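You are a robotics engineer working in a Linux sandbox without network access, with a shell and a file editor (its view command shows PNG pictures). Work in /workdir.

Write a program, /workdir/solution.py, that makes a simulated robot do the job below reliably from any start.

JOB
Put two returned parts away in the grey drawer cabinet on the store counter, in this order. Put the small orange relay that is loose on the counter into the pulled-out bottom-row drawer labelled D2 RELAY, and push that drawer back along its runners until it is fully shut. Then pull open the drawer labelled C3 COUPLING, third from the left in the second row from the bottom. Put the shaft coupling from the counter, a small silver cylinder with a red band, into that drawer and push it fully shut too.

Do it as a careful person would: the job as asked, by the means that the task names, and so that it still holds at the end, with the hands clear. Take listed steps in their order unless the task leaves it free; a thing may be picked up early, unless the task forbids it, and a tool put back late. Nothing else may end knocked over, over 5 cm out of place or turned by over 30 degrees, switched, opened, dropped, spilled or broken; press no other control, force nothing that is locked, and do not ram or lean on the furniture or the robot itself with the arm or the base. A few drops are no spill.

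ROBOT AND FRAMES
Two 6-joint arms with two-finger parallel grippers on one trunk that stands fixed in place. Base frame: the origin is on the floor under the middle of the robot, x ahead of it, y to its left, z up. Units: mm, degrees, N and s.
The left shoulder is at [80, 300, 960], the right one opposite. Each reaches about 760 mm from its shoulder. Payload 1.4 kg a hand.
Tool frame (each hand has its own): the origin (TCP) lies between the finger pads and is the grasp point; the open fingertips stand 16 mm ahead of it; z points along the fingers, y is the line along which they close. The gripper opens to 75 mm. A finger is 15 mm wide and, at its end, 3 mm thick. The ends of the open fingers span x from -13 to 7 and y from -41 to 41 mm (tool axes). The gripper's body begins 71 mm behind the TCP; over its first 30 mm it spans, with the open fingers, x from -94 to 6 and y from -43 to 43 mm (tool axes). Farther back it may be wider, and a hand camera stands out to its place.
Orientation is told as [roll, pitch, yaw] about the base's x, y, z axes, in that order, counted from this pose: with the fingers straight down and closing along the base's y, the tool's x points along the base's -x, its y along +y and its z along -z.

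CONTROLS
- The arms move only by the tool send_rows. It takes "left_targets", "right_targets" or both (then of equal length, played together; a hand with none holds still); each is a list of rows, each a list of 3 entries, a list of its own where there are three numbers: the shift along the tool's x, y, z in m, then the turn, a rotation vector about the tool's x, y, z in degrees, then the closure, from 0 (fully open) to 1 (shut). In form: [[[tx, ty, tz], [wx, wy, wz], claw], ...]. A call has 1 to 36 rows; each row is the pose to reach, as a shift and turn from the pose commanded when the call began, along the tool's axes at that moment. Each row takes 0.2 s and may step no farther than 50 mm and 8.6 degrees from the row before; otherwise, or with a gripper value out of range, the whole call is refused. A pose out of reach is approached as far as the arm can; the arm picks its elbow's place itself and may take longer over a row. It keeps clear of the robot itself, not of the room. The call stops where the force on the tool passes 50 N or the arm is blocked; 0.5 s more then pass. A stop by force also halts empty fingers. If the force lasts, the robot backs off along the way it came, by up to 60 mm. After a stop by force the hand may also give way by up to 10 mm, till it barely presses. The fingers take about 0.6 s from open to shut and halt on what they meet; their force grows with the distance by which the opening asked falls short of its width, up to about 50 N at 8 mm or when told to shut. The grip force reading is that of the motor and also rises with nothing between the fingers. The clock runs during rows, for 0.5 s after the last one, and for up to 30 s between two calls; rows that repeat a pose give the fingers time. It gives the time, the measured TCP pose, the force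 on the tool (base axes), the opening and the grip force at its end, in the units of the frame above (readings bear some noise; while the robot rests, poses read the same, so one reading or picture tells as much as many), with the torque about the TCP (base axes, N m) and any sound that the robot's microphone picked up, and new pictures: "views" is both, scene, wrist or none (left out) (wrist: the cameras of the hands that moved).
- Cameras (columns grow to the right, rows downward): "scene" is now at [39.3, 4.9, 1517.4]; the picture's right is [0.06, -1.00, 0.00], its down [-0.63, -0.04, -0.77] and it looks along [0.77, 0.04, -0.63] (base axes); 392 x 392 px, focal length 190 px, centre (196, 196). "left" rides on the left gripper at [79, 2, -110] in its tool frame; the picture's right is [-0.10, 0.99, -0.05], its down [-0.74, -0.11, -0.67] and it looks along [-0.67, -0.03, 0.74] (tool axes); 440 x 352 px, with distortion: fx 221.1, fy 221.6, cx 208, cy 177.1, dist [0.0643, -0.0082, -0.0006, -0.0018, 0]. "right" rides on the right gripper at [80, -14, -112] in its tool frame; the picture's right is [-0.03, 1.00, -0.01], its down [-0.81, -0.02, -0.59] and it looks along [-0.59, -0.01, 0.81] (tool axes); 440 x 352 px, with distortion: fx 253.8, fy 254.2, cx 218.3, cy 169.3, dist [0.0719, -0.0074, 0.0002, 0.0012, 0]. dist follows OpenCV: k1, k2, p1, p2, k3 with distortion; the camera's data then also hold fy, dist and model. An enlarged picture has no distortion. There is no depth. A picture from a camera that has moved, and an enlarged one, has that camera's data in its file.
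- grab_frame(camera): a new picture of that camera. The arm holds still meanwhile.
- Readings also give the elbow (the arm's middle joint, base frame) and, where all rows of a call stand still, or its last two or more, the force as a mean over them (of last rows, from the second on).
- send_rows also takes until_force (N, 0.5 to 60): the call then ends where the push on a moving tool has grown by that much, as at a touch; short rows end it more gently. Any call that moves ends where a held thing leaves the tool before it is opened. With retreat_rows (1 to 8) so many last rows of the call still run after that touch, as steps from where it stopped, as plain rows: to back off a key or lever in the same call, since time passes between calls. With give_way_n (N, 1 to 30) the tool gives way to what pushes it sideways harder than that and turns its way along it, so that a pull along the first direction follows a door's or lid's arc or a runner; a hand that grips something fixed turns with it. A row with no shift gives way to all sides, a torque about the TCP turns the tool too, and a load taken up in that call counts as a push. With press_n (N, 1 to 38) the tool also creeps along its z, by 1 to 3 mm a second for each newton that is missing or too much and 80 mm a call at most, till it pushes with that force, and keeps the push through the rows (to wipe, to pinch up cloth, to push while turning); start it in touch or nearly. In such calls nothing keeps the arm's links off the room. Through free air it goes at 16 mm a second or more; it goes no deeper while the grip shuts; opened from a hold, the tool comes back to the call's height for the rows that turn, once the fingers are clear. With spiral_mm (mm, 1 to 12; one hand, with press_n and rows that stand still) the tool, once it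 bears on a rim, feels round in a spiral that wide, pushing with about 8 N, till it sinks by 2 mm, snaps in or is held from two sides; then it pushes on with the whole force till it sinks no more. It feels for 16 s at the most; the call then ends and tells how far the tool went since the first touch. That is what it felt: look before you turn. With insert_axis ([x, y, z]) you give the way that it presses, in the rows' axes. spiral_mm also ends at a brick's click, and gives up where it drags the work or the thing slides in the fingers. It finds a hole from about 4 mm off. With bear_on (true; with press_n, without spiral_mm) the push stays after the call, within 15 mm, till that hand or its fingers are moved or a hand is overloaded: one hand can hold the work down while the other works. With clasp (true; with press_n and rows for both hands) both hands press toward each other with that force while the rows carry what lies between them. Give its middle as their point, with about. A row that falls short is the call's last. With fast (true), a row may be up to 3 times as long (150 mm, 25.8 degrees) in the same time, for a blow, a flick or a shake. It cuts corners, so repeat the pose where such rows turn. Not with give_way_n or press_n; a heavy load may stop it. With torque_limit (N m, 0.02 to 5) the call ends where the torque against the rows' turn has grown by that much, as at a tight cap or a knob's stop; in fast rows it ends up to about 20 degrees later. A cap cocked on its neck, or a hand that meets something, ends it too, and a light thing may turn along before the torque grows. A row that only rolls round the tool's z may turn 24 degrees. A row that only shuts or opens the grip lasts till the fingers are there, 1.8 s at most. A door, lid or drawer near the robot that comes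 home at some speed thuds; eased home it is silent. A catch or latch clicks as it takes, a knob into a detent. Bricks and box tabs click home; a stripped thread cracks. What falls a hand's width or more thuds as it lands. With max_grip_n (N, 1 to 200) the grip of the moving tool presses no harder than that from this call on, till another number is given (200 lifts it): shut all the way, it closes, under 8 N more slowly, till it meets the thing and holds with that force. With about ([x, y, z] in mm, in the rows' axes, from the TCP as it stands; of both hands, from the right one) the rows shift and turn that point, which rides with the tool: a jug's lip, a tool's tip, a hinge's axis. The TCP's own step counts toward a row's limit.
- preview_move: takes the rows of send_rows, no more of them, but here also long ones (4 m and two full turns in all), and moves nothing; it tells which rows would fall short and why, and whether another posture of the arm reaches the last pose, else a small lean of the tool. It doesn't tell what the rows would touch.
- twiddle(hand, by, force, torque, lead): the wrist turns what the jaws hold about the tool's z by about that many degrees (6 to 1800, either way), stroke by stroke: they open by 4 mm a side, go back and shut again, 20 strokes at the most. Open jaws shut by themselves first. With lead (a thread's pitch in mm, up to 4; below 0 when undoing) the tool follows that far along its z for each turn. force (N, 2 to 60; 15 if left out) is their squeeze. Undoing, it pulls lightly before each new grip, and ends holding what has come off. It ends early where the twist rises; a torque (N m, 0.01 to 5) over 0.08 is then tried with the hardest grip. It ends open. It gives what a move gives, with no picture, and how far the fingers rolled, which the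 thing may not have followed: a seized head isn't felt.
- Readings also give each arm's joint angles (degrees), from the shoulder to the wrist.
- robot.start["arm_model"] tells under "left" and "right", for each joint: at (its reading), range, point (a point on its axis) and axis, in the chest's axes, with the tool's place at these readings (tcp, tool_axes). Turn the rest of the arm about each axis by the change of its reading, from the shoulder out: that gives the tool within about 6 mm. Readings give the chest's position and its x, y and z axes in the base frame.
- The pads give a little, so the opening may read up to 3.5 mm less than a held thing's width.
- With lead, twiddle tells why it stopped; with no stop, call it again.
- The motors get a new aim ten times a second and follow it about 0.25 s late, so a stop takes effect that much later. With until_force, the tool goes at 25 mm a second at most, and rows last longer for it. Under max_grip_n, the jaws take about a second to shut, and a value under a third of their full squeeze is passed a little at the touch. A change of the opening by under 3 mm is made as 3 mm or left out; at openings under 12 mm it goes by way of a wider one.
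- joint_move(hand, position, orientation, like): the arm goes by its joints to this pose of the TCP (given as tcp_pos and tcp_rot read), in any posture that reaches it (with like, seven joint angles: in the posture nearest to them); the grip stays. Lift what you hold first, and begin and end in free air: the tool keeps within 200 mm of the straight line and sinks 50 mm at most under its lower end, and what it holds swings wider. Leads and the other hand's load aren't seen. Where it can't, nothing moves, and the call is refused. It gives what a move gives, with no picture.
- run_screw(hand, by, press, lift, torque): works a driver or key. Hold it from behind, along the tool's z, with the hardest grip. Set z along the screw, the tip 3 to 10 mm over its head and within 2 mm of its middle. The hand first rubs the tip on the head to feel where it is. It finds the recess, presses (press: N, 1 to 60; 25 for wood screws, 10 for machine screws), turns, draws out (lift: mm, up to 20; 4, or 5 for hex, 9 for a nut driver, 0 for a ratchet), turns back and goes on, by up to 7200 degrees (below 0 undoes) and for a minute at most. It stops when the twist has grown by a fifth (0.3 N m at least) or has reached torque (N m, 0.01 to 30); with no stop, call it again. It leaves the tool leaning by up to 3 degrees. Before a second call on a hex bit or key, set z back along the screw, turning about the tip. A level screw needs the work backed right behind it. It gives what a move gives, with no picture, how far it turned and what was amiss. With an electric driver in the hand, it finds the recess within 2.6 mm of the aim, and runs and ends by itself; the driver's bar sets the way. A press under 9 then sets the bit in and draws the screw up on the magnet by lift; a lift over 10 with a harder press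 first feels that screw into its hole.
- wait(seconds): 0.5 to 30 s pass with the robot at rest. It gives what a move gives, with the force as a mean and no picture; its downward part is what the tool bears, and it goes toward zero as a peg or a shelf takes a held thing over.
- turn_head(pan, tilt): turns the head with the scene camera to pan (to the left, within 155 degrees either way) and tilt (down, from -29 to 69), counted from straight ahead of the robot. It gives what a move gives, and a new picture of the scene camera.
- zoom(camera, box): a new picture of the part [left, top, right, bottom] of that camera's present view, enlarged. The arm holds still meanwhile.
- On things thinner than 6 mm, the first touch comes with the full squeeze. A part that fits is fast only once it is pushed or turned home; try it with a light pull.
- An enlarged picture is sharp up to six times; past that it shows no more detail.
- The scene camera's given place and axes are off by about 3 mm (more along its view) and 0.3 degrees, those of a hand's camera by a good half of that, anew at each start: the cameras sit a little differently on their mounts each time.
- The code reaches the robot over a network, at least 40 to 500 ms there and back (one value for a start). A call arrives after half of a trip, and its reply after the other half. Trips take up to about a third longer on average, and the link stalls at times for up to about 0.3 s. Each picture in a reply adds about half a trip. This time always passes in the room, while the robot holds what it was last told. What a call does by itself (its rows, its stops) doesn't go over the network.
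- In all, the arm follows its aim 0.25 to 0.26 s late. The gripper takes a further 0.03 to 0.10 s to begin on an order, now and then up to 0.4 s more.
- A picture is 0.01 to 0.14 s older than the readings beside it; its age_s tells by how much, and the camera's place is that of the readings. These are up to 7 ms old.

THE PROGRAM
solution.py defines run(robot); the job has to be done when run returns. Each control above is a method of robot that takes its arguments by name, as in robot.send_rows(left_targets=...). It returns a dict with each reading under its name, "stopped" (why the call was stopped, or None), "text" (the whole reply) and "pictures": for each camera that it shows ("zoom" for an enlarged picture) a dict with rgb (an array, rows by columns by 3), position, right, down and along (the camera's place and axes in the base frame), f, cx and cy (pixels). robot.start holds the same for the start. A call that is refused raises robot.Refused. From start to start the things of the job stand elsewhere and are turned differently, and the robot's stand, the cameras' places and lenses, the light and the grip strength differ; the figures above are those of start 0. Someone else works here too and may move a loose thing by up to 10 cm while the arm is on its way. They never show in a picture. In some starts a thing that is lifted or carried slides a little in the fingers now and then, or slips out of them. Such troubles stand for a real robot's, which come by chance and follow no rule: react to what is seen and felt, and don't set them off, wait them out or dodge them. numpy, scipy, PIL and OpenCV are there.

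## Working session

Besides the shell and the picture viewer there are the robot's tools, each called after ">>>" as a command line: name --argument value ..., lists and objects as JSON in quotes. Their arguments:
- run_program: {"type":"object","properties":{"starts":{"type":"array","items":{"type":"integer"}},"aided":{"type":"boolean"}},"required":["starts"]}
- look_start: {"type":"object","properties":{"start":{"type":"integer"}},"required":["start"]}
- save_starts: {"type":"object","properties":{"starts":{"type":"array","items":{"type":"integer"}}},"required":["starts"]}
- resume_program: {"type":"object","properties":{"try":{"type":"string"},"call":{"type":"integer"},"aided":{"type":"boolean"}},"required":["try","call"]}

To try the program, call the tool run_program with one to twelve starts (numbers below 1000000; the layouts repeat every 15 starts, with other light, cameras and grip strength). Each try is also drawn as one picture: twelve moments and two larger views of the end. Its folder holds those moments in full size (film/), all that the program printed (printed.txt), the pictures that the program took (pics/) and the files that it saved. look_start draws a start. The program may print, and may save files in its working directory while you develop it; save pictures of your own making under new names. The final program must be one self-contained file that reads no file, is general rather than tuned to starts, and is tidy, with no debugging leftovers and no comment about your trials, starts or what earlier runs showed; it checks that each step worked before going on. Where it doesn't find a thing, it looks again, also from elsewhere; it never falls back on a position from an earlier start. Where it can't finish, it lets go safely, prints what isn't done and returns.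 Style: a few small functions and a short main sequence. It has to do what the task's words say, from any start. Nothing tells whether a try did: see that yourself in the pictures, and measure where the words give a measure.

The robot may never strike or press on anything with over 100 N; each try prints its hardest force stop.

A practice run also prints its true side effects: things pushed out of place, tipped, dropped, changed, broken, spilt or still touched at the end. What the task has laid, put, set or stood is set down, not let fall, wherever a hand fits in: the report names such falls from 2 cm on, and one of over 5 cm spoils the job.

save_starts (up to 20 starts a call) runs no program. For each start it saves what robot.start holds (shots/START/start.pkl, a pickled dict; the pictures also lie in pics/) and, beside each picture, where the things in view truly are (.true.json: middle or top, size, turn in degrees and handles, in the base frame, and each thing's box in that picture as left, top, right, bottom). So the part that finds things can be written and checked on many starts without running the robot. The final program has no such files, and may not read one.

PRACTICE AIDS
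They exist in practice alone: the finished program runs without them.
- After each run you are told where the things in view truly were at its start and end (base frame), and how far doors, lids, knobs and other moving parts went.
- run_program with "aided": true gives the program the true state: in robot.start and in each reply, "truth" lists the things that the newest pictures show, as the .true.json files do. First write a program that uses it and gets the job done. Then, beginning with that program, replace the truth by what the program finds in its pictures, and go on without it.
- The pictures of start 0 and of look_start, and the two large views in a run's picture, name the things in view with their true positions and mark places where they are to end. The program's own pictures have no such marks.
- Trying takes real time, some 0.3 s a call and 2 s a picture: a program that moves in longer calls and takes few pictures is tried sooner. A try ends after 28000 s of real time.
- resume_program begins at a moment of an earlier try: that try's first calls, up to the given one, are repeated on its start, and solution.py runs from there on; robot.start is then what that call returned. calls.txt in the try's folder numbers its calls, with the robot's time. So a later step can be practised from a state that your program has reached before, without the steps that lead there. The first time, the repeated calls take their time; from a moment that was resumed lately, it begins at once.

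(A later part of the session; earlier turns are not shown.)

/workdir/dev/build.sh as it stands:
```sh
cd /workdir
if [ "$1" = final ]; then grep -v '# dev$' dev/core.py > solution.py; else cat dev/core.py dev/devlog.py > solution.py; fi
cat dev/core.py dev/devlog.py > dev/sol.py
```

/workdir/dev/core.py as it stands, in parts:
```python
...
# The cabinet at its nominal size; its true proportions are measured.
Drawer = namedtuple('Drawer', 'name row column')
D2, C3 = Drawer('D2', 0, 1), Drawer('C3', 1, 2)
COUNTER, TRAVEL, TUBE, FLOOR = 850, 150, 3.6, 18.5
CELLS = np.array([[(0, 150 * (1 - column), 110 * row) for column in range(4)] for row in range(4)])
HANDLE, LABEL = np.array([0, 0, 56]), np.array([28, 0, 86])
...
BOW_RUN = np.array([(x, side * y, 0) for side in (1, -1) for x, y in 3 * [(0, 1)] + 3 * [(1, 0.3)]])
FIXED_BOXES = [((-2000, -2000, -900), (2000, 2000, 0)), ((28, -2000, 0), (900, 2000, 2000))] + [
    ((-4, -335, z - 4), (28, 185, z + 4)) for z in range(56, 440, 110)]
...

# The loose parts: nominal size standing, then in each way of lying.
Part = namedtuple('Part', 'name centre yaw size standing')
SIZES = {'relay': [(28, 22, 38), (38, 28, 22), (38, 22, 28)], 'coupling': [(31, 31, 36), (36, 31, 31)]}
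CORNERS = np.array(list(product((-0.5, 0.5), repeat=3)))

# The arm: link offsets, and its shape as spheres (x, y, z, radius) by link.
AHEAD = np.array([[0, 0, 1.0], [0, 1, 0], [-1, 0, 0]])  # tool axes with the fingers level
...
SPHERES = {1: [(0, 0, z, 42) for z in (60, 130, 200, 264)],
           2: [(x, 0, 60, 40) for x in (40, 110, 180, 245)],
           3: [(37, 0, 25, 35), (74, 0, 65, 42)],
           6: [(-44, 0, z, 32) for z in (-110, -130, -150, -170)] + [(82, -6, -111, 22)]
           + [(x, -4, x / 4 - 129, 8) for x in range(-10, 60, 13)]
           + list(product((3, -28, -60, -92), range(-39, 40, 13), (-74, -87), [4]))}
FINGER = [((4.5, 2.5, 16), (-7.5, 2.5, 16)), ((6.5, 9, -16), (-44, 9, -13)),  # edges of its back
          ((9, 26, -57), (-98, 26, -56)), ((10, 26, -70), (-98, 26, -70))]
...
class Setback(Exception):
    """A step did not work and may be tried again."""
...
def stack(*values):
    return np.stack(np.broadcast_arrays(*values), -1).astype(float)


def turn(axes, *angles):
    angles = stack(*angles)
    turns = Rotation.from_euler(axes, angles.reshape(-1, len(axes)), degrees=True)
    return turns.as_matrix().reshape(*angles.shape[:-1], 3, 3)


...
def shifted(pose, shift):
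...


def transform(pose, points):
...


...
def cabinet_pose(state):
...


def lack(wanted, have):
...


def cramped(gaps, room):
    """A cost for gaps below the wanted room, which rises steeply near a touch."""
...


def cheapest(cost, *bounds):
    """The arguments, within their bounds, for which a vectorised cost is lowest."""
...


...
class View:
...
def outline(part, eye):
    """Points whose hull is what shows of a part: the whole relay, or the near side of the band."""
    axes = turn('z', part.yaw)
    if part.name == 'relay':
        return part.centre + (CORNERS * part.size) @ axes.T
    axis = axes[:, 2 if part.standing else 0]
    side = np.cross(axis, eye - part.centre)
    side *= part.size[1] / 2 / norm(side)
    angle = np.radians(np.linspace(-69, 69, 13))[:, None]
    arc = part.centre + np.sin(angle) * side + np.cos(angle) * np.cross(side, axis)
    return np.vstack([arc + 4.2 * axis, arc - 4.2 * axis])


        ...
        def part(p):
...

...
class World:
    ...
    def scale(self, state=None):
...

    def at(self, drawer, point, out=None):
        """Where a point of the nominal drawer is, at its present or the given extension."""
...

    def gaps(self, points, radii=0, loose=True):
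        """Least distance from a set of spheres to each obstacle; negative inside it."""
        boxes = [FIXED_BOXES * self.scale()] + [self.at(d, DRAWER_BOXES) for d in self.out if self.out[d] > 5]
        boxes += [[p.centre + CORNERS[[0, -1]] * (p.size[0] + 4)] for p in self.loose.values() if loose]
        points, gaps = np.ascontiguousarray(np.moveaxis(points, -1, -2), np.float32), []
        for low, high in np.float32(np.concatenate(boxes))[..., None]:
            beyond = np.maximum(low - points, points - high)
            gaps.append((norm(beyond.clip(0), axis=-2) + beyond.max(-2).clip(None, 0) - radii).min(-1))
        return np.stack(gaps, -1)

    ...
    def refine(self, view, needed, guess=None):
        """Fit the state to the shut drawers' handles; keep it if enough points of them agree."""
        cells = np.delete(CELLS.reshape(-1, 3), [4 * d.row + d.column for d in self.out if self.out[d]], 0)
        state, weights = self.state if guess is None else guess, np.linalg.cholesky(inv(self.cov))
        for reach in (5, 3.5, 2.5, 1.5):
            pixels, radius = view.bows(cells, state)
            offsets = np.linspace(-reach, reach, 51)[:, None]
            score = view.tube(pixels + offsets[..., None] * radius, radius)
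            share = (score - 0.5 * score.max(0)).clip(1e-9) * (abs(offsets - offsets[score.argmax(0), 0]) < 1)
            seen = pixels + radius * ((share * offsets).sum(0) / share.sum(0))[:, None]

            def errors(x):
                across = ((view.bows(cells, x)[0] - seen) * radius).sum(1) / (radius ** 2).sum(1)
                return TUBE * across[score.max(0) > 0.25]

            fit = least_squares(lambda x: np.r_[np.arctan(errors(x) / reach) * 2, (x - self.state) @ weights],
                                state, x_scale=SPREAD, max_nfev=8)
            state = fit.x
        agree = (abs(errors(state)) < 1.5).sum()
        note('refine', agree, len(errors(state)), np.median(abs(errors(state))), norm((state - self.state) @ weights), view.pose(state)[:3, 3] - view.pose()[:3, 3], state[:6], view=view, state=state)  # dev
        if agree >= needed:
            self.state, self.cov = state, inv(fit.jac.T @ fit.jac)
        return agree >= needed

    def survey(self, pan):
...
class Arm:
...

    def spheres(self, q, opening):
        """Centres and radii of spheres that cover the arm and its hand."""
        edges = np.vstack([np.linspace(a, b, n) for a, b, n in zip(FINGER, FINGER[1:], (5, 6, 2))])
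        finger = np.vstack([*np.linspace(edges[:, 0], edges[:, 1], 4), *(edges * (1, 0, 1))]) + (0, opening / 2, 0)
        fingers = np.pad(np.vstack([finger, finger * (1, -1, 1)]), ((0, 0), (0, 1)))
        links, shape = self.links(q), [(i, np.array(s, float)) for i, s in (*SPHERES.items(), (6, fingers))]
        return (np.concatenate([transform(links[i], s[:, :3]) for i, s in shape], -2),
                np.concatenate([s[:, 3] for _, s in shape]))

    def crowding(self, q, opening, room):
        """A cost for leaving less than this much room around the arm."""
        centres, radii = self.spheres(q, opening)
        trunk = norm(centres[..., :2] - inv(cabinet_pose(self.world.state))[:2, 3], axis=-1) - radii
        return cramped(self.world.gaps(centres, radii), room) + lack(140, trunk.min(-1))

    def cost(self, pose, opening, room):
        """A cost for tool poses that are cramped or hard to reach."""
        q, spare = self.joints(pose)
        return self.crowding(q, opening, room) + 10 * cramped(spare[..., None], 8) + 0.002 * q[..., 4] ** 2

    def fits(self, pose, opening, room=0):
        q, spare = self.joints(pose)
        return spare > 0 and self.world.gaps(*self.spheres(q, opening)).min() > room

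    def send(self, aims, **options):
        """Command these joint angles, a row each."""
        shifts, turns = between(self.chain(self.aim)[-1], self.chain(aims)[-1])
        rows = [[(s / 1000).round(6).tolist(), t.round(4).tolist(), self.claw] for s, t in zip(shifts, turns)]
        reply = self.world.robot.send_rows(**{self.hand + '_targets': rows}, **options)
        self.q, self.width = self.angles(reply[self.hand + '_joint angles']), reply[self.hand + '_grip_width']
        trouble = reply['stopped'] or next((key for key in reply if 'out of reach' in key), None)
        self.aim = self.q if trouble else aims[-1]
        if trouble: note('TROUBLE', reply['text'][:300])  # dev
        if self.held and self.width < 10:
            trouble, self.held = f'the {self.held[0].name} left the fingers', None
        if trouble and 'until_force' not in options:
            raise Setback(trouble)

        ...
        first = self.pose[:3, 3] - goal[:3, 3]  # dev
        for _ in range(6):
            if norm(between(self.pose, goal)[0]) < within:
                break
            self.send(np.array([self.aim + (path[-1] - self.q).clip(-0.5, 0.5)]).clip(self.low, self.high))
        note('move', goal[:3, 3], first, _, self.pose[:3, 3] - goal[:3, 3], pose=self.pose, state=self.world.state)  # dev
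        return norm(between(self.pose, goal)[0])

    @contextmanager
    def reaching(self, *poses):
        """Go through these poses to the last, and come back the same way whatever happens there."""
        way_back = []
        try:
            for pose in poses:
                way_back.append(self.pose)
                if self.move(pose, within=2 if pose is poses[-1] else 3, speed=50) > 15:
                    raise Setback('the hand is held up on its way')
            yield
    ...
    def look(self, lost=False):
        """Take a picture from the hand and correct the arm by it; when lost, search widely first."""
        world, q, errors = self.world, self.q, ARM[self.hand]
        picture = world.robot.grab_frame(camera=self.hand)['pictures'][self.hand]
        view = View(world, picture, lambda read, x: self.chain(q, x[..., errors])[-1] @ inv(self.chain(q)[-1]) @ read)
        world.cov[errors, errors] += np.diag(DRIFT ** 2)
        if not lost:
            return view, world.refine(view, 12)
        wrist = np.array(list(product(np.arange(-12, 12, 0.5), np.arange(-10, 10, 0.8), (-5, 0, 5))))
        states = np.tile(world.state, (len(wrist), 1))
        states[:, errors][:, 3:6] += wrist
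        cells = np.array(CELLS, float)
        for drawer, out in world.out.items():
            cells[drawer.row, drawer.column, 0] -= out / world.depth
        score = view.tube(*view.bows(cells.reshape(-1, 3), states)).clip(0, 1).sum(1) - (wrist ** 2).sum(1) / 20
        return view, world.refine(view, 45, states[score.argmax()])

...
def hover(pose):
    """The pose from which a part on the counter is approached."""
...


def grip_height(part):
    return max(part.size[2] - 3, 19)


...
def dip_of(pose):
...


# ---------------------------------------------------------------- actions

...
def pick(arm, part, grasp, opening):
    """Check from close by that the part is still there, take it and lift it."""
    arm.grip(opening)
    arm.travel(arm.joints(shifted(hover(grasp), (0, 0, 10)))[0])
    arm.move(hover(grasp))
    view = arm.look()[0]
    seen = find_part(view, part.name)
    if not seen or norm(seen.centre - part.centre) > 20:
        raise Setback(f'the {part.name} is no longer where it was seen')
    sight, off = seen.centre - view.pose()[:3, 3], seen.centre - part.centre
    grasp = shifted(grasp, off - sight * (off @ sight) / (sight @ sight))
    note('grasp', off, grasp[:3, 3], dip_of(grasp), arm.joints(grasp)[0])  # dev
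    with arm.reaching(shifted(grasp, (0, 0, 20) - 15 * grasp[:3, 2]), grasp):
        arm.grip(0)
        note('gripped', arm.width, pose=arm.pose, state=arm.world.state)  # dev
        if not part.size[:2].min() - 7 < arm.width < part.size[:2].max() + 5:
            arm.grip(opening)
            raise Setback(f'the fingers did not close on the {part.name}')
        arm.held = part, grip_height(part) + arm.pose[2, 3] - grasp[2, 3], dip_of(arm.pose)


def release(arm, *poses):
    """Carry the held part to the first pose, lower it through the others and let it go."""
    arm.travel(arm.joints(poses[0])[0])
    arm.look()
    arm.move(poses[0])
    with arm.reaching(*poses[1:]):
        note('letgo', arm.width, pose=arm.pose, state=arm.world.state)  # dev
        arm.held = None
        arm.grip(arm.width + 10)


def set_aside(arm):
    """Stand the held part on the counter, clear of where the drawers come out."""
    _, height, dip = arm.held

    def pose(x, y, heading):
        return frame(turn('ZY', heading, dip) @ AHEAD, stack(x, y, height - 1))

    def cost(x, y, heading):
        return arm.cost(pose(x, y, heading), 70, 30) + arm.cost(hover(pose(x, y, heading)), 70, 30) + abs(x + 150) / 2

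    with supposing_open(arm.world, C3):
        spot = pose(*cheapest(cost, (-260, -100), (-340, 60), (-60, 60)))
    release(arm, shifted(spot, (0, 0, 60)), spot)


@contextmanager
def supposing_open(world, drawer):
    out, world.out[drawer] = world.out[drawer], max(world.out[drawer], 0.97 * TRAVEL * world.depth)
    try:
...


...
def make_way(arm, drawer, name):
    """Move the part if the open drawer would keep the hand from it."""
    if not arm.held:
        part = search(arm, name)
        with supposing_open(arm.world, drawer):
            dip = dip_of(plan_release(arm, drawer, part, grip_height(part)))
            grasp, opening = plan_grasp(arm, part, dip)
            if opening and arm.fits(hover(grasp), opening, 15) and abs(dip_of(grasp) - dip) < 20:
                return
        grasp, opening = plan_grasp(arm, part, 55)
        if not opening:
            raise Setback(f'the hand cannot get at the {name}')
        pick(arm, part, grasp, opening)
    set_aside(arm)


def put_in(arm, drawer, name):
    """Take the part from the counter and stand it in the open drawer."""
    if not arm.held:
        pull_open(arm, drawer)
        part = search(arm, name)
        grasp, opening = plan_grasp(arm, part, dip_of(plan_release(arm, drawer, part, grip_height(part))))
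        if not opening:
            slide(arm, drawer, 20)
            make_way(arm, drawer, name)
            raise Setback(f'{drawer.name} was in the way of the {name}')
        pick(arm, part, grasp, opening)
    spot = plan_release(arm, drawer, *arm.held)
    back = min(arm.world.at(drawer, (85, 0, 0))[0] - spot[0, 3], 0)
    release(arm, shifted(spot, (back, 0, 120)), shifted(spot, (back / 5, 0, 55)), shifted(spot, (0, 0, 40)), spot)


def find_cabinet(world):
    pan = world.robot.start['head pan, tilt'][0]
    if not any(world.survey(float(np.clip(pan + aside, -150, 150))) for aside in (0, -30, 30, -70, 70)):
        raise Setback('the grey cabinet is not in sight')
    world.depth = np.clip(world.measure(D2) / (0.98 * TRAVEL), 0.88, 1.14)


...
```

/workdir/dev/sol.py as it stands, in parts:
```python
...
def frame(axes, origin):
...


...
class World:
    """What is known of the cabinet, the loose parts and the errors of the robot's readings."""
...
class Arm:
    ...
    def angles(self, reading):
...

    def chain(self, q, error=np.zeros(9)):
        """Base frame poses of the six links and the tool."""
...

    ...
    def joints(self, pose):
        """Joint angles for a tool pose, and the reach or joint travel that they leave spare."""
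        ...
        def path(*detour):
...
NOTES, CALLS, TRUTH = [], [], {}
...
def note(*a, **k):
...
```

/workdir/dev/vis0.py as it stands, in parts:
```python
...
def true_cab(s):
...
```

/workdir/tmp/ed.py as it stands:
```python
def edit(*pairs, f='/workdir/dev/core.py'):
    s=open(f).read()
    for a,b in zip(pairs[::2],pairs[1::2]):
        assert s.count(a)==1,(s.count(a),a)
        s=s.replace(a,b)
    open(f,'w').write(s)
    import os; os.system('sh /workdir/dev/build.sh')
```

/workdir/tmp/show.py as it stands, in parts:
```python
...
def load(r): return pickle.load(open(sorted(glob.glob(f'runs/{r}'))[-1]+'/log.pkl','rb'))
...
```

```bash
cd /workdir && cat > tmp/q2.py <<'E'
import sys; sys.path[:0]=['dev','tmp']
from show import *
from sol import *
np.set_printoptions(precision=2,suppress=True,linewidth=170,sign=' ',floatmode='fixed')
class R: pass
def aims(L):
    r=R(); r.start=L['start']; w=World(r); A={a.hand:a for a in w.arms}
    cmd={h:a.chain(a.q)[-1] for h,a in A.items()}; out=[]
    for i,(n,k,rep) in enumerate(L['calls'],1):
        if n!='send_rows': continue
        h='left' if 'left_targets' in k else 'right'; a=A[h]; rows=k[h+'_targets']
        P=np.array([cmd[h]@frame(Rotation.from_rotvec(r_[1],degrees=True).as_matrix(),np.array(r_[0])*1000) for r_ in rows])
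        a0=a.joints(cmd[h])[0]; cmd[h]=P[-1]; q0=a.q; a.q=a.angles(rep[h+'_joint angles'])
        if rep['stopped'] or abs(a.joints(P[-1])[0]-a.q).max()>2.5 and len(rows)>8 and 'until_force' not in k: cmd[h]=a.chain(a.q)[-1]
        out.append((i,h,len(rows),a0,a.joints(P)[0],q0,a.q,np.array(rep[h+'_wrist_force'])))
    return out
if __name__=='__main__':
  for i,h,n,a0,a,q0,q,f in aims(load(sys.argv[1])):
    if int(sys.argv[2])<=i<=int(sys.argv[3]): print(i,h[0],n,'q',q[:4].round(0).astype(int),'daim',(a[-1]-a0)[:4],'dq',(q-q0)[:4],'aim-q',(a[-1]-q)[:5],f.round(0).astype(int))
E
python3 tmp/q2.py 010_start0 35 63;python3 tmp/q2.py 010_start0 106 142
```

```text
35 r 18 q [32 -5 27 15] daim [ 61.98  25.77  12.23 -40.57] dq [ 62.40  24.70  12.40 -39.80] aim-q [ 0.07  0.57  0.43 -0.57  0.20] [-2 -1  2]
36 r 2 q [32 -5 29 13] daim [-0.32  0.25  1.98 -2.34] dq [-0.10  0.30  1.90 -2.40] aim-q [-0.15  0.52  0.51 -0.51  0.01] [ 3  1  2]
38 r 9 q [ 33   5  27   5] daim [ 2.01 10.30 -2.99 -7.77] dq [ 1.60 10.40 -2.10 -7.80] aim-q [ 0.26  0.42 -0.39 -0.48 -0.46] [-3 -3 -1]
39 r 6 q [34 10 28 -1] daim [ 0.39  5.00  2.11 -6.55] dq [ 0.50  4.90  1.00 -5.90] aim-q [ 0.15  0.53  0.72 -1.12 -0.56] [ 0  0  3]
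40 r 2 q [34 10 29 -2] daim [ 0.00  0.00  0.00  0.00] dq [ 0.10  0.10  0.70 -1.20] aim-q [ 0.05  0.43  0.02  0.08 -0.06] [-2 -3  0]
41 r 7 q [ 33   6  27   5] daim [-0.85 -5.93 -2.02  7.22] dq [-0.60 -4.80 -1.40  6.80] aim-q [-0.20 -0.70 -0.60  0.50  0.25] [-1  1 -3]
42 r 9 q [32 -5 29 12] daim [ -1.60 -10.40   2.69   7.80] dq [ -1.50 -10.60   2.10   7.70] aim-q [-0.30 -0.50 -0.01  0.60  0.25] [ 2  2  0]
43 r 15 q [ 28  47 -66  55] daim [ -3.79  52.43 -94.06  41.07] dq [ -3.90  52.10 -95.40  42.50] aim-q [-0.19 -0.17  1.34 -0.83 -0.88] [-5 -2 -2]
45 r 2 q [ 28  49 -70  57] daim [ 0.00 -0.23  0.00 -0.69] dq [-0.10  1.80 -4.00  1.70] aim-q [-0.08 -2.20  5.34 -3.22 -0.60] [ 2  2  2]
46 r 1 q [ 28  48 -66  54] daim [ 0.01 -0.26  0.00 -0.24] dq [ 0.20 -0.90  3.60 -2.30] aim-q [-0.28 -1.56  1.74 -1.16 -0.45] [ 8  4  3]
47 r 1 q [ 28  48 -70  56] daim [-0.19 -0.45  0.00  0.24] dq [-0.20  0.40 -3.90  2.00] aim-q [-0.27 -2.41  5.64 -2.92 -0.30] [-6 -3 -2]
48 r 1 q [ 28  48 -68  55] daim [ 0.01 -0.26  0.00 -0.24] dq [ 0.00 -0.50  2.80 -1.50] aim-q [-0.27 -2.16  2.84 -1.66 -0.15] [ 7  4  1]
49 r 1 q [ 28  48 -69  56] daim [ 0.01  0.06  0.00  0.23] dq [-0.10 -0.20 -1.00  0.90] aim-q [-0.16 -1.90  3.84 -2.33 -0.30] [-3 -2 -3]
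50 r 1 q [ 28  47 -66  54] daim [ 0.11  0.34  0.00 -0.24] dq [ 0.10 -0.40  2.80 -1.50] aim-q [-0.16 -1.16  1.04 -1.07 -0.35] [-6 -3 -3]
51 r 1 q [ 28  47 -66  54] daim [ 0.01  0.25  0.00  0.24] dq [ 0.00 -0.20 -0.10  0.10] aim-q [-0.15 -0.71  1.14 -0.93 -0.09] [-3 -2 -2]
52 r 10 q [ 28  49 -58  45] daim [ 0.16  3.43  6.61 -9.05] dq [ 0.10  2.30  8.10 -9.70] aim-q [-0.09  0.42 -0.35 -0.28  0.25] [-3 -2 -1]
53 r 1 q [ 28  50 -59  45] daim [-0.09 -0.08 -0.50 -0.08] dq [-0.10  0.20 -0.90  0.20] aim-q [-0.08  0.14  0.05 -0.55  0.30] [-8 -4 -4]
54 r 3 q [ 28  48 -50  40] daim [ 0.09 -3.41  8.61 -5.54] dq [ 0.10 -1.70  8.40 -5.20] aim-q [-0.09 -1.58  0.26 -0.89  0.11] [ 5  2  1]
55 r 1 q [ 28  48 -51  39] daim [-0.09 -0.50 -0.05 -0.50] dq [-0.10 -0.40 -0.40 -0.40] aim-q [-0.08 -1.68  0.61 -0.99  0.06] [-2 -2 -3]
56 r 1 q [ 28  47 -51  39] daim [ 0.01 -0.50  0.35 -0.29] dq [ 0.00 -0.60  0.10 -0.50] aim-q [-0.08 -1.58  0.87 -0.78  0.11] [ 6  4  2]
57 r 8 q [ 28  45 -37  28] daim [  0.09  -1.60  13.50 -10.41] dq [  0.10  -2.00  13.70 -10.30] aim-q [-0.09 -1.18  0.66 -0.89  0.10] [ 7  4  2]
58 r 1 q [ 28  45 -37  28] daim [-0.09 -0.50  0.36 -0.50] dq [ 0.00 -0.10  0.00  0.00] aim-q [-0.18 -1.58  1.02 -1.39  0.16] [ 8  5  1]
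59 r 1 q [ 28  44 -36  28] daim [-0.09 -0.50  0.36 -0.50] dq [-0.10 -0.60  0.60 -0.80] aim-q [-0.18 -1.48  0.78 -1.09  0.11] [ 3  1 -1]
60 r 2 q [ 28  44 -36  27] daim [ 0.00  0.00  0.00  0.00] dq [ 0.00 -0.40  0.60 -0.70] aim-q [-0.18 -1.08  0.18 -0.39  0.21] [ 7  4  1]
61 r 8 q [ 28  47 -51  38] daim [  0.18   4.68 -15.38  12.38] dq [  0.00   3.00 -15.10  11.60] aim-q [ 0.00  0.60 -0.10  0.40 -0.10] [ 0  0  0]
62 r 2 q [ 28  50 -59  44] daim [-0.00  2.70 -8.10  6.10] dq [ 0.10  2.90 -8.10  5.80] aim-q [-0.10  0.40 -0.09  0.70 -0.10] [-8 -5 -4]
63 r 10 q [ 28  47 -66  54] daim [-0.10 -3.28 -5.77  8.77] dq [-0.10 -2.50 -7.40  9.70] aim-q [-0.10 -0.39  1.54 -0.24 -0.07] [-3 -1 -2]
106 r 2 q [17 -1 25 12] daim [-0.29  0.11  1.93 -2.32] dq [ 0.00  0.10  1.70 -2.30] aim-q [-0.18  0.30  0.45 -0.67  0.06] [ 0  0  0]
108 r 9 q [ 17   9  24   5] daim [ 0.42 10.14 -2.66 -7.59] dq [ 0.20 10.00 -1.80 -7.60] aim-q [ 0.04  0.44 -0.40 -0.66 -0.03] [-4 -3 -1]
109 r 1 q [ 17   9  23   4] daim [-0.07 -0.05 -0.10 -0.46] dq [ 0.00  0.10 -0.30 -0.50] aim-q [-0.04  0.29 -0.21 -0.63 -0.05] [-4 -1  0]
110 r 6 q [17 13 24 -1] daim [-0.10  4.87  1.94 -5.58] dq [-0.10  4.30  1.20 -5.20] aim-q [-0.04  0.86  0.53 -1.01 -0.05] [ 1  0  4]
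111 r 1 q [17 14 25 -2] daim [ 0.03  0.36  0.23 -0.50] dq [ 0.00  0.50  0.40 -0.70] aim-q [-0.00  0.71  0.36 -0.81  0.02] [ 0 -1  4]
112 r 1 q [17 14 25 -2] daim [ 0.03 -0.14 -0.17 -0.11] dq [ 0.10  0.10  0.10 -0.30] aim-q [-0.07  0.47  0.09 -0.62 -0.00] [-1  0  0]
113 r 1 q [17 14 25 -2] daim [-0.07 -0.24 -0.27  0.19] dq [-0.10 -0.10  0.00  0.00] aim-q [-0.04  0.32 -0.18 -0.43 -0.02] [-2 -1  0]
114 r 1 q [17 14 25 -2] daim [ 0.03 -0.14 -0.27  0.19] dq [ 0.10  0.00  0.00 -0.10] aim-q [-0.11  0.18 -0.44 -0.14 -0.05] [-1  0  0]
115 r 1 q [17 14 25 -2] daim [-0.07 -0.14 -0.27  0.29] dq [-0.10  0.00 -0.30  0.10] aim-q [-0.07  0.04 -0.41  0.05 -0.07] [-3  1 -1]
116 r 2 q [17 14 25 -2] daim [ 0.00  0.00  0.00  0.00] dq [ 0.00  0.00  0.00  0.00] aim-q [-0.07  0.04 -0.41  0.05 -0.07] [-1  0  0]
117 r 6 q [ 17   9  24   4] daim [ 0.27 -5.34 -1.29  6.35] dq [ 0.10 -4.60 -1.10  6.10] aim-q [ 0.10 -0.70 -0.60  0.30 -0.00] [ 1  0 -2]
118 r 10 q [17 -1 25 13] daim [ -0.47 -10.10   2.69   8.10] dq [-0.20 -9.70  1.30  8.70] aim-q [-0.17 -1.10  0.79 -0.30  0.02] [ 2  1 -1]
119 r 17 q [ 16  37 -66  53] daim [ -0.99  38.12 -90.35  39.79] dq [ -0.90  37.70 -90.90  40.30] aim-q [-0.25 -0.68  1.34 -0.82 -0.20] [-2  0 -2]
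121 r 2 q [ 16  37 -66  53] daim [-0.45 -0.87  0.02 -0.37] dq [-0.50 -0.40  0.50 -0.30] aim-q [-0.20 -1.14  0.86 -0.89 -0.10] [-2  0 -4]
122 r 1 q [ 16  36 -64  52] daim [-0.00 -0.50  0.50 -0.50] dq [ 0.00 -0.90  1.70 -1.00] aim-q [-0.20 -0.75 -0.34 -0.39 -0.14] [ 9  4  6]
123 r 1 q [ 16  36 -65  52] daim [-0.00  0.14 -0.50  0.31] dq [ 0.00 -0.20 -0.80  0.30] aim-q [-0.20 -0.40 -0.04 -0.38 -0.18] [ 3  2  1]
124 r 1 q [ 16  36 -67  53] daim [-0.00  0.33 -0.02 -0.01] dq [ 0.00  0.90 -2.00  0.80] aim-q [-0.20 -0.97  1.94 -1.19 -0.21] [ 5  1  2]
125 r 1 q [ 16  36 -66  52] daim [-0.00 -0.49  0.48 -0.49] dq [ 0.00 -0.40  1.20 -0.80] aim-q [-0.20 -1.06  1.21 -0.87 -0.25] [ 5  1  3]
126 r 1 q [ 16  36 -64  52] daim [-0.00 -0.16  0.50  0.01] dq [ 0.00 -0.50  1.90 -0.50] aim-q [-0.20 -0.72 -0.19 -0.37 -0.19] [ 6  2  4]
127 r 1 q [ 16  36 -66  53] daim [-0.00  0.34 -0.50  0.50] dq [ 0.10  0.60 -2.70  1.60] aim-q [-0.30 -0.98  2.01 -1.47 -0.13] [-8 -3 -6]
128 r 11 q [ 16  37 -58  44] daim [ 0.11  2.52  7.17 -8.45] dq [-0.20  1.20  8.70 -8.80] aim-q [ 0.00  0.34  0.48 -1.12  0.02] [-5 -1 -3]
129 r 1 q [ 16  38 -58  44] daim [ 0.10 -0.16  0.17 -0.50] dq [ 0.10  0.50 -0.60  0.00] aim-q [ 0.00 -0.31  1.25 -1.62  0.08] [-8 -1 -5]
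130 r 1 q [ 16  38 -57  43] daim [-0.00 -0.50  0.50 -0.50] dq [ 0.00 -0.10  1.20 -1.40] aim-q [ 0.00 -0.72  0.55 -0.72  0.14] [-1  0 -3]
131 r 1 q [ 16  38 -57  43] daim [-0.00 -0.50 -0.43  0.48] dq [ 0.10  0.00 -0.20  0.20] aim-q [-0.10 -1.22  0.33 -0.44  0.20] [-6 -1 -6]
132 r 1 q [ 16  37 -56  43] daim [-0.10 -0.50 -0.23  0.28] dq [-0.20 -0.90  0.80 -0.20] aim-q [ 0.00 -0.82 -0.70  0.04  0.16] [ 5  2  2]
133 r 4 q [ 16  34 -47  37] daim [ 0.20 -3.35 10.76 -6.54] dq [ 0.10 -3.00  9.50 -5.70] aim-q [ 0.10 -1.17  0.56 -0.79 -0.08] [ 13   4   8]
134 r 1 q [ 16  33 -46  37] daim [-0.00 -0.50  0.26 -0.50] dq [ 0.10 -0.70  0.80 -0.50] aim-q [-0.00 -0.97  0.02 -0.79 -0.02] [-2  0 -2]
135 r 1 q [ 16  33 -46  36] daim [-0.10  0.03 -0.50 -0.09] dq [-0.10 -0.30 -0.10 -0.60] aim-q [-0.00 -0.64 -0.37 -0.29 -0.06] [ 1  0 -1]
136 r 8 q [ 16  29 -30  24] daim [  0.00  -4.47  17.75 -11.99] dq [  0.00  -4.10  16.50 -11.70] aim-q [-0.00 -1.01  0.88 -0.57  0.02] [ 6  2  3]
137 r 1 q [ 16  29 -30  24] daim [-0.00 -0.50  0.50 -0.37] dq [ 0.00 -0.10  0.20 -0.20] aim-q [-0.00 -1.41  1.18 -0.74  0.08] [ 4  1  1]
138 r 1 q [ 16  28 -29  24] daim [-0.00 -0.40  0.38 -0.17] dq [ 0.10 -0.60  0.80 -0.60] aim-q [-0.10 -1.21  0.75 -0.31  0.14] [ 6  3  3]
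139 r 2 q [ 16  28 -29  24] daim [ 0.00  0.00  0.00  0.00] dq [ 0.00  0.10  0.00  0.10] aim-q [-0.10 -1.31  0.75 -0.41  0.14] [-2  0 -2]
140 r 8 q [ 16  33 -47  36] daim [ -0.10   6.51 -18.55  13.01] dq [ -0.10   5.00 -18.10  12.60] aim-q [-0.10  0.20  0.31 -0.00  0.10] [-8 -2 -6]
141 r 2 q [ 16  37 -56  43] daim [ -0.10   4.00 -10.20   6.80] dq [-0.10  3.60 -9.50  6.30] aim-q [-0.10  0.60 -0.39  0.50 -0.10] [-11  -3  -7]
142 r 11 q [ 16  36 -65  52] daim [ 0.46 -2.59 -8.07  9.26] dq [ 0.30 -1.10 -8.50  9.50] aim-q [ 0.06 -0.90  0.04  0.26 -0.28] [ 4  1  2]
```

```bash
cd /workdir && PYTHONPATH=tmp python3 - <<'E'
from ed import edit
s=open('dev/core.py').read()
def seg(a,b): i=s.index(a); return s[i:s.index(b,i)]
edit(
seg("Drawer = namedtuple","COUNTER, TRAVEL"),
"""Drawer = namedtuple('Drawer', 'name row column stock')  # stock: half sides of boxes that cover a stock part
D2, C3 = Drawer('D2', 0, 1, ((14, 11),)), Drawer('C3', 1, 2, ((15, 6), (12, 12), (6, 15)))
""",
seg("FIXED_BOXES =","\n# The loose parts"),
"""HANDLE_BOX = (-4, -28, 52), (28, 28, 60)
FIXED_BOXES = [((-2000, -2000, -900), (2000, 2000, 0)), ((28, -2000, 0), (900, 2000, 2000)),  # counter, cabinets
               ((-4, -335, 382), (28, 185, 390)), *(CELLS[:3].reshape(-1, 1, 3) + HANDLE_BOX)]
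DRAWER_BOXES = [HANDLE_BOX, ((28, -68, 14), (32, 68, 111)), ((32, -66, 14), (200, 66, FLOOR)),  # front, floor
                ((32, 62, 14), (200, 66, 77)), ((32, -66, 14), (200, -62, 77))]  # sides
""",
"CORNERS = np.array(list(product((-0.5, 0.5), repeat=3)))\n",
"""LATTICE = np.array(list(product((-0.5, 0, 0.5), repeat=3)))
Hold = namedtuple('Hold', 'name points dip')  # points: in tool axes; dip: of the fingers as they took it
""",
"(CORNERS * part.size) @ axes.T","(LATTICE * part.size) @ axes.T",
"[(82, -6, -111, 22)]","[(83, 0, -122, 20)]",
seg("        boxes = [FIXED_BOXES * self","        points, gaps = np.asc"),
"""        boxes = [FIXED_BOXES * self.scale()]
        for drawer in (drawer for drawer, out in self.out.items() if out > 5):
            stock = [((103 - a, y - b, FLOOR), (103 + a, y + b, 57)) for a, b in drawer.stock for y in (-30, 30)]
            boxes.append(self.at(drawer, DRAWER_BOXES + stock))
        boxes += [[p.centre + LATTICE[[0, -1]] * (p.size[0] + 4)] for p in self.loose.values() if loose]
""",
seg("    def spheres(self, q, opening):","    def fits("),
'''    def spheres(self, q, opening):
        """Centres and radii of spheres that cover the arm, its hand and what that holds."""
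        edges = np.vstack([np.linspace(a, b, n) for a, b, n in zip(FINGER, FINGER[1:], (5, 6, 2))])
        finger = np.vstack([*np.linspace(edges[:, 0], edges[:, 1], 4), *(edges * (1, 0, 1))]) + (0, opening / 2, 0)
        points = np.vstack([finger, finger * (1, -1, 1), *(self.held.points if self.held else ())])
        shape = [(i, np.array(s, float)) for i, s in (*SPHERES.items(), (6, np.pad(points, ((0, 0), (0, 1)))))]
        links = self.links(q)
        return (np.concatenate([transform(links[i], s[:, :3]) for i, s in shape], -2),
                np.concatenate([s[:, 3] for _, s in shape]))

    def crowding(self, q, opening, room):
        """A cost for leaving less than this much room around the arm."""
        centres, radii = self.spheres(q, opening)
        trunk = norm(centres[..., :2] - inv(cabinet_pose(self.world.state))[:2, 3], axis=-1) - radii
        return cramped(self.world.gaps(centres, radii), room) + lack(140, trunk.min(-1))

    def cost(self, pose, opening, room):
        """A cost for tool poses that are cramped or hard to reach."""
        q, spare = self.joints(pose)
        return self.crowding(q, opening, room) + 10 * cramped(spare[..., None], 8) + 0.002 * q[..., 4] ** 2

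''',
seg("def grip_height(part):","# ---------------------------------------------------------------- actions"),
'''def hold_of(part, tool):
    """How a part sits in the fingers once they have closed on it from this pose."""
    heading = np.degrees(np.arctan2(-tool[0, 1], tool[1, 1]))
    points = LATTICE * part.size
    if part.name == 'coupling' and part.standing:
        points[:, :2] /= norm(2 * LATTICE[:, :2], axis=1, keepdims=True).clip(1)
    squared = frame(turn('z', heading + 90 * round((part.yaw - heading) / 90)), part.centre)
    points = transform(inv(tool) @ squared, points)
    return Hold(part.name, points - points.mean(0) * (0, 1, 0), np.degrees(np.arctan2(-tool[2, 2], -tool[2, 0])))


def plan_grasp(arm, part):
    """A pose that takes the part by its top, the fingers sloping as a drawer needs, and the opening for it."""
    def pose(heading, dip):
        return frame(turn('ZY', heading, dip) @ AHEAD, (*part.centre[:2], max(part.size[2] - 3, 19)))

    def cost(heading, dip, opening):
        skew = 0 if part.name == 'coupling' and part.standing else abs((heading - part.yaw + 90) % 180 - 90)
        return (arm.cost(pose(heading, dip), opening, 15) + arm.cost(hover(pose(heading, dip)), opening, 20)
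                + 0.5 * np.minimum(skew, 90 - skew) ** 2 + 0.1 * skew + 0.1 * (dip - 37) ** 2 + 10)

    for opening in (70, part.size[0] + 16):
        grasp = pose(*cheapest(lambda *p: cost(*p, opening), (-110, 110), (33, 90)))
        if arm.fits(grasp, opening) and arm.fits(hover(grasp), opening, 8):
            return grasp, opening
    return None, None


def plan_release(arm, drawer):
    """Poses that bring the held part over the drawer's front and down to a free spot of its floor."""
    opening, hang = np.ptp(arm.held.points[:, 1]) + 6, -(arm.held.points @ turn('y', arm.held.dip)[2] @ AHEAD).min()
    (entry, _, rim), floor = arm.world.at(drawer, (80, 0, 111)), arm.world.at(drawer, (0, 0, FLOOR))[2]

    def poses(x, y, heading, dip, fall):
        x, y, _ = arm.world.at(drawer, stack(x, y, 0)).T
        for height, back in ((rim - floor + 22, 1), (80, 0.5), (50, 0), (fall / 2 + 25, 0), (fall, 0)):
            axes = turn('ZY', heading, dip - 0.15 * (height - fall)) @ AHEAD  # flatter higher up, for reach
            hang = -(axes[..., 2, :] @ arm.held.points.T).min(-1)
            yield frame(axes, stack(x + back * np.minimum(entry - x, 0), y, floor + height + hang))

    def cost(x, y, heading, dip, fall):
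        costs = [arm.cost(pose, opening, 9) for pose in poses(x, y, heading, dip, fall)]
        return np.max(costs, 0) + np.mean(costs, 0) + 3 * fall + lack(fall, 13) + 0.2 * (dip - arm.held.dip) ** 2

    zones = [cheapest(cost, depth, (-45, 45), (-75, 75), (5, 75), (5, 45)) for depth in ((45, 90), (90, 150))]
    best = zones[cost(*np.transpose(zones)).argmin()]
    note('release', best, cost(*np.transpose(zones)), arm.joints(np.array(list(poses(*best))))[1], np.sort(arm.world.gaps(*arm.spheres(arm.joints(np.array(list(poses(*best))))[0], opening)).min(0))[:5], np.argsort(arm.world.gaps(*arm.spheres(arm.joints(np.array(list(poses(*best))))[0], opening)).min(0))[:5].tolist())  # dev
    return list(poses(*best))


''',
"opening, hang = np.ptp(arm.held.points[:, 1]) + 6, -(arm.held.points @ turn('y', arm.held.dip)[2] @ AHEAD).min()","opening = np.ptp(arm.held.points[:, 1]) + 6",
)
E
cat > tmp/p1.py <<'E'
import sys,time; sys.path[:0]=['dev','tmp']
import sol; from sol import *
from vis0 import true_cab
from truth import load
class R: pass
def mk(s):
    d,t=load(s); r=R(); r.start=d; w=World(r); c=true_cab(s)
    w.state[:6]=c[0],c[1],t['z0'],c[3],c[5],c[6]; w.depth=c[4]; w.out={D2:c[7],C3:0}
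    P={}
    for n,k in (('relay','relay'),('coupling','coup')):
        P[n]=Part(n,(inv(cabinet_pose(w.state))@(*t[k]['centre'],1))[:3],t[k]['yaw']-c[3],np.array(t[k]['size']),True)
    return w,P
def one(s):
    w,P=mk(s); o=[]
    for n,dr,sk in (('relay',D2,0),('relay',D2,90),('coupling',C3,0)):
        if dr is C3: w.out={D2:0,C3:150*w.depth}
        w.loose={'coupling':P['coupling']} if dr is D2 else {}
        arm=min(w.arms,key=lambda a:norm(a.links(a.q)[0,:3,3]-w.at(dr,HANDLE,0)))
        p=P[n]; arm.held=hold_of(p,frame(turn('ZY',p.yaw+sk,37)@AHEAD,(*p.centre[:2],p.size[2]-3)))
        t=time.time(); plan_release(arm,dr); arm.held=None
        o.append(f'{s} {n[0]}{sk} {arm.hand[0]} {NOTES[-1][1][8:]} {time.time()-t:.0f}s')
    return '\n'.join(o)
if __name__=='__main__':
    from multiprocessing import Pool
    print('\n'.join(Pool().map(one,range(15))))
E
nproc; OMP_NUM_THREADS=1 python3 tmp/p1.py
```

```text
2
0 r0 r [118.1 0.842 53.4 22.8 16.4] [486.1 171.4] [55.7 36.3 15.5 13.2 10.7] [4.5 4.9 5.2 5.8 8.0] [21, 4, 8, 16, 20] 3s
0 r90 r [115.5 -8.3 55.7 24.7 15.3] [681.3 184.6] [49.9 31.3 11.5 9.1 6.4] [4.7 5.3 5.5 5.8 7.0] [21, 16, 20, 19, 8] 4s
0 c0 r [113.8 0.5 0.746 28.6 25.2] [673.5 421.0] [29.2 19.0 6.2 6.1 5.8] [4.5 4.8 5.1 5.2 6.1] [16, 15, 25, 23, 24] 4s
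1 r0 r [120.0 -0.2 -0.1 36.0 17.1] [296.8 86.0] [69.2 49.4 28.0 23.8 19.2] [6.8 6.8 8.3 8.6 11.5] [20, 21, 16, 4, 8] 3s
1 r90 r [79.2 -27.1 -1.6 50.6 24.1] [290.5 328.4] [27.5 21.5 14.9 11.7 8.2] [4.2 4.4 8.8 24.1 24.2] [20, 16, 19, 17, 21] 4s
1 c0 r [75.5 -9.2 -0.4 53.4 19.6] [206.2 251.9] [15.3 14.0 11.9 10.4 8.7] [4.3 5.1 7.1 8.0 10.2] [16, 20, 22, 23, 25] 4s
2 r0 r [121.9 -1.6 -0.819 35.9 15.9] [258.5 114.0] [84.5 65.1 44.0 39.6 34.8] [5.4 5.5 5.6 6.8 8.6] [4, 20, 21, 16, 8] 4s
2 r90 r [118.5 -0.5 -0.797 37.8 15.4] [213.3 127.4] [78.4 60.0 40.1 35.7 30.8] [4.0 4.7 6.6 7.7 8.6] [20, 21, 16, 4, 8] 3s
2 c0 r [72.6 -26.9 -1.5 59.9 17.5] [231.2 296.0] [15.5 15.2 13.8 12.6 11.1] [4.7 5.4 6.2 6.8 9.1] [16, 20, 22, 19, 24] 4s
3 r0 r [93.1 -36.9 0.2 27.4 39.2] [947.5 890.1] [37.8 24.8 10.6 9.0 7.3] [3.9 4.7 8.1 33.1 34.6] [20, 16, 19, 4, 15] 4s
3 r90 r [96.1 -34.0 1.7 26.3 41.4] [998.1 997.3] [40.2 25.9 10.3 9.0 7.7] [4.0 6.3 9.2 31.4 33.1] [20, 16, 19, 15, 4] 4s
3 c0 r [93.8 0.4 -0.0 23.8 39.4] [1129.9 944.6] [32.7 23.6 13.1 12.2 11.2] [4.3 5.3 5.3 5.4 5.6] [16, 24, 25, 23, 22] 4s
4 r0 r [140.3 -44.0 3.5 15.6 33.0] [6573.5 673.8] [67.2 39.3 9.5 8.2 6.8] [4.0 4.5 5.9 7.2 8.4] [19, 4, 15, 1, 16] 4s
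4 r90 r [127.4 -45.0 0.4 18.5 38.0] [3703.5 932.4] [56.4 33.6 9.1 8.2 7.1] [4.2 4.3 4.5 4.5 10.5] [19, 4, 15, 16, 20] 3s
4 c0 r [137.3 -42.3 5.4 10.6 40.7] [6482.7 1066.9] [56.2 35.3 11.2 11.1 11.0] [4.0 7.2 7.6 7.8 9.3] [9, 19, 16, 1, 15] 4s
5 r0 r [120.1 0.3 0.3 40.1 13.6] [117.0 48.5] [53.7 38.0 19.8 17.8 14.7] [8.0 8.1 8.2 8.4 9.4] [8, 21, 15, 20, 16] 3s
5 r90 r [76.5 -29.8 -0.0 51.9 10.2] [93.8 99.1] [27.5 26.8 25.1 23.4 21.3] [6.1 6.7 8.2 10.2 28.9] [16, 20, 19, 17, 0] 4s
5 c0 r [79.9 -1.206 -0.3 44.1 20.1] [162.7 253.5] [14.1 19.4 22.0 22.7 23.1] [4.9 6.4 6.8 6.9 7.9] [16, 20, 23, 22, 21] 4s
6 r0 r [119.0 -1.294 -3.1 41.1 17.3] [166.1 126.8] [110.4 99.9 84.5 83.7 82.4] [5.0 5.0 6.9 7.0 8.0] [20, 16, 21, 8, 15] 4s
6 r90 r [78.6 29.0 0.895 58.2 16.1] [165.9 183.4] [37.6 41.2 42.4 42.6 42.5] [6.4 6.5 7.6 16.1 22.4] [18, 21, 16, 17, 8] 4s
6 c0 r [122.9 0.5 -2.2 38.3 26.1] [514.1 352.8] [31.4 27.8 17.5 19.1 20.1] [4.0 4.7 5.4 5.5 5.8] [16, 25, 15, 24, 23] 4s
7 r0 l [113.8 -0.6 -0.853 35.8 20.1] [347.2 148.6] [52.6 34.6 15.6 12.6 9.4] [5.0 6.5 6.5 6.6 10.6] [16, 20, 4, 21, 8] 4s
7 r90 l [77.3 26.0 0.0 45.0 32.7] [607.4 975.0] [20.6 16.1 10.8 9.0 7.2] [3.8 4.3 13.1 28.9 31.2] [16, 21, 18, 20, 8] 4s
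7 c0 r [130.6 -43.0 45.2 9.7 34.6] [6874.2 783.2] [62.1 44.3 23.3 23.2 23.0] [4.0 4.3 7.9 8.3 11.3] [19, 9, 16, 20, 22] 4s
8 r0 r [120.2 -0.1 -0.2 37.6 16.6] [199.0 83.0] [89.6 71.0 50.9 46.9 42.5] [6.5 6.5 8.4 9.1 9.8] [20, 21, 4, 8, 16] 3s
8 r90 r [79.6 -27.7 -1.242 56.8 12.8] [174.2 522.9] [36.1 31.2 25.7 21.7 17.2] [4.0 5.6 5.7 10.6 12.8] [20, 16, 19, 8, 17] 3s
8 c0 r [123.0 -1.193 1.112 35.0 16.0] [201.6 133.3] [109.0 95.0 78.3 77.0 75.3] [4.8 5.0 5.4 6.3 6.8] [24, 9, 22, 25, 21] 3s
9 r0 r [112.0 -1.060 1.145 35.8 16.2] [144.1 84.6] [111.2 116.2 111.4 107.4 102.8] [6.0 6.2 7.5 9.1 9.4] [20, 21, 4, 16, 8] 3s
9 r90 r [76.8 -27.6 0.1 54.2 13.8] [129.1 166.8] [92.5 88.8 83.1 79.0 74.3] [5.6 5.7 8.6 12.3 13.8] [20, 16, 19, 8, 17] 3s
9 c0 r [71.3 -18.5 0.2 56.1 17.1] [171.4 556.2] [84.8 85.2 84.8 84.1 83.0] [4.3 7.5 8.1 11.4 14.9] [16, 20, 22, 24, 19] 3s
10 r0 l [111.1 4.4 0.2 38.8 19.5] [223.3 146.4] [100.7 108.8 115.8 118.3 120.9] [4.0 7.4 7.4 7.9 9.9] [21, 20, 8, 16, 4] 3s
10 r90 l [112.0 1.241 0.3 38.7 20.4] [198.0 173.7] [99.7 107.9 115.0 117.5 120.0] [4.8 4.8 6.8 8.7 9.7] [21, 20, 8, 16, 4] 3s
10 c0 l [72.6 26.7 -0.942 58.9 20.9] [271.2 724.8] [7.7 10.4 12.0 12.4 12.6] [4.7 5.7 5.8 9.2 10.0] [16, 23, 21, 25, 18] 3s
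11 r0 l [88.1 1.4 -1.6 40.3 28.5] [361.0 639.7] [24.6 18.9 12.3 10.4 8.4] [4.7 6.1 8.3 28.5 33.0] [16, 21, 20, 17, 8] 3s
11 r90 l [112.0 15.2 -65.9 19.1 26.3] [719.8 380.2] [49.5 31.3 12.8 11.2 9.6] [4.0 6.3 7.1 7.4 8.2] [21, 18, 4, 20, 16] 3s
11 c0 l [136.9 44.9 -37.3 5.6 35.2] [9263.8 852.0] [48.4 30.8 9.3 9.4 9.5] [4.0 5.6 6.6 10.8 15.2] [18, 9, 16, 1, 21] 3s
12 r0 r [111.4 2.5 0.5 34.1 15.1] [117.3 81.4] [99.1 86.6 68.8 64.4 59.6] [5.3 6.3 6.9 8.1 11.8] [21, 4, 20, 16, 8] 3s
12 r90 r [112.2 -0.1 -0.6 32.9 15.5] [116.4 94.4] [96.3 89.6 71.6 67.3 62.5] [5.7 5.9 7.0 7.4 12.7] [20, 21, 16, 4, 8] 3s
12 c0 r [123.6 -0.2 -0.6 37.2 15.2] [135.7 83.1] [127.3 117.1 98.6 96.8 94.5] [6.6 6.8 6.9 6.9 6.9] [24, 13, 25, 9, 15] 3s
13 r0 r [112.9 -1.4 -2.6 34.1 17.2] [216.2 119.5] [52.1 35.5 16.9 13.0 8.7] [4.4 5.7 6.7 8.8 10.2] [4, 20, 21, 16, 8] 3s
13 r90 r [76.4 -30.1 3.5 49.0 18.4] [176.7 556.3] [29.1 23.8 16.9 12.7 8.2] [4.0 5.2 5.6 18.4 25.1] [16, 19, 20, 17, 8] 3s
13 c0 r [123.5 0.2 0.0 36.6 17.7] [169.3 145.6] [81.2 64.0 44.4 42.5 40.3] [4.3 6.1 6.3 6.6 6.9] [15, 25, 24, 23, 22] 3s
14 r0 r [111.8 -0.6 0.1 36.6 19.8] [193.5 144.0] [107.0 95.5 78.0 74.3 70.2] [5.6 5.8 7.1 7.3 7.9] [20, 21, 16, 4, 8] 3s
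14 r90 r [74.0 27.5 0.5 56.0 19.2] [199.0 254.2] [33.1 27.9 22.0 18.5 14.6] [4.4 7.7 8.1 8.5 19.2] [16, 21, 18, 8, 17] 3s
14 c0 r [123.9 0.821 0.0 36.5 20.3] [232.4 229.4] [129.2 114.9 97.7 96.5 95.0] [4.1 4.3 5.0 5.1 6.5] [25, 9, 23, 24, 22] 3s
```

```bash
cd /workdir && PYTHONPATH=tmp python3 - <<'E'
from ed import edit
s=open('dev/core.py').read()
def seg(a,b): i=s.index(a); return s[i:s.index(b,i)]
edit(
"+ 0.1 * skew + 0.1","+ 0.7 * skew + 0.1",
"    return list(poses(*best))\n","    return list(poses(*best))[::2]\n",
"""        if agree >= needed:
            self.state, self.cov = state, inv(fit.jac.T @ fit.jac)
        return agree >= needed
""","""        if agree < max(needed, 0.7 * len(errors(state))):
            return False
        self.state, self.cov = state, inv(fit.jac.T @ fit.jac)
        return True
""",
"world.refine(view, 12)","world.refine(view, 16)",
"""    grasp = shifted(grasp, off - sight * (off @ sight) / (sight @ sight))
    note('grasp', off, grasp[:3, 3], dip_of(grasp), arm.joints(grasp)[0])  # dev
""","""    note('grasp', off, grasp[:3, 3], grasp[:3, 2], arm.joints(grasp)[0])  # dev
    off -= sight * (off @ sight) / (sight @ sight)  # so flat a view tells little of the distance
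    grasp, part = shifted(grasp, off), part._replace(centre=part.centre + off)
""",
"arm.held = part, grip_height(part) + arm.pose[2, 3] - grasp[2, 3], dip_of(arm.pose)","arm.held = hold_of(part, arm.pose)",
"{self.held[0].name}","{self.held.name}",
seg("    _, height, dip = arm.held","@contextmanager\ndef supposing"),
'''    def pose(x, y, heading):
        axes = turn('ZY', heading, arm.held.dip) @ AHEAD
        return frame(axes, stack(x, y, 60 - (axes[..., 2, :] @ arm.held.points.T).min(-1)))

    def cost(x, y, heading):
        above = pose(x, y, heading)
        return arm.cost(above, 70, 40) + arm.cost(shifted(above, (0, 0, -50)), 70, 30) + abs(x + 150) / 2

    with supposing_open(arm.world, C3):
        spot = pose(*cheapest(cost, (-260, -100), (-340, 60), (-60, 60)))
    release(arm, spot, shifted(spot, (0, 0, -60)))


''',
seg("            dip = dip_of(plan_release(arm, drawer, part","        if not opening:\n            raise Setback(f'the hand cannot"),
'''            grasp, opening = plan_grasp(arm, part)
            if opening and arm.fits(hover(grasp), opening, 15) and hold_of(part, grasp).dip < 55:
                return
        grasp, opening = plan_grasp(arm, part)
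''',
"plan_grasp(arm, part, dip_of(plan_release(arm, drawer, part, grip_height(part))))","plan_grasp(arm, part)",
seg("    spot = plan_release(arm, drawer, *arm.held)","\n\ndef find_cabinet"),
"    release(arm, *plan_release(arm, drawer))\n",
"note('letgo', arm.width, pose=arm.pose, state=arm.world.state)","note('letgo', arm.width, pose=arm.pose, state=arm.world.state, held=arm.held.points, goal=poses[-1], out=dict(zip('DC', arm.world.out.values())))",
)
E
grep -n "dip_of\|grip_height\|CORNERS" dev/core.py
```

```text
(no output)
```

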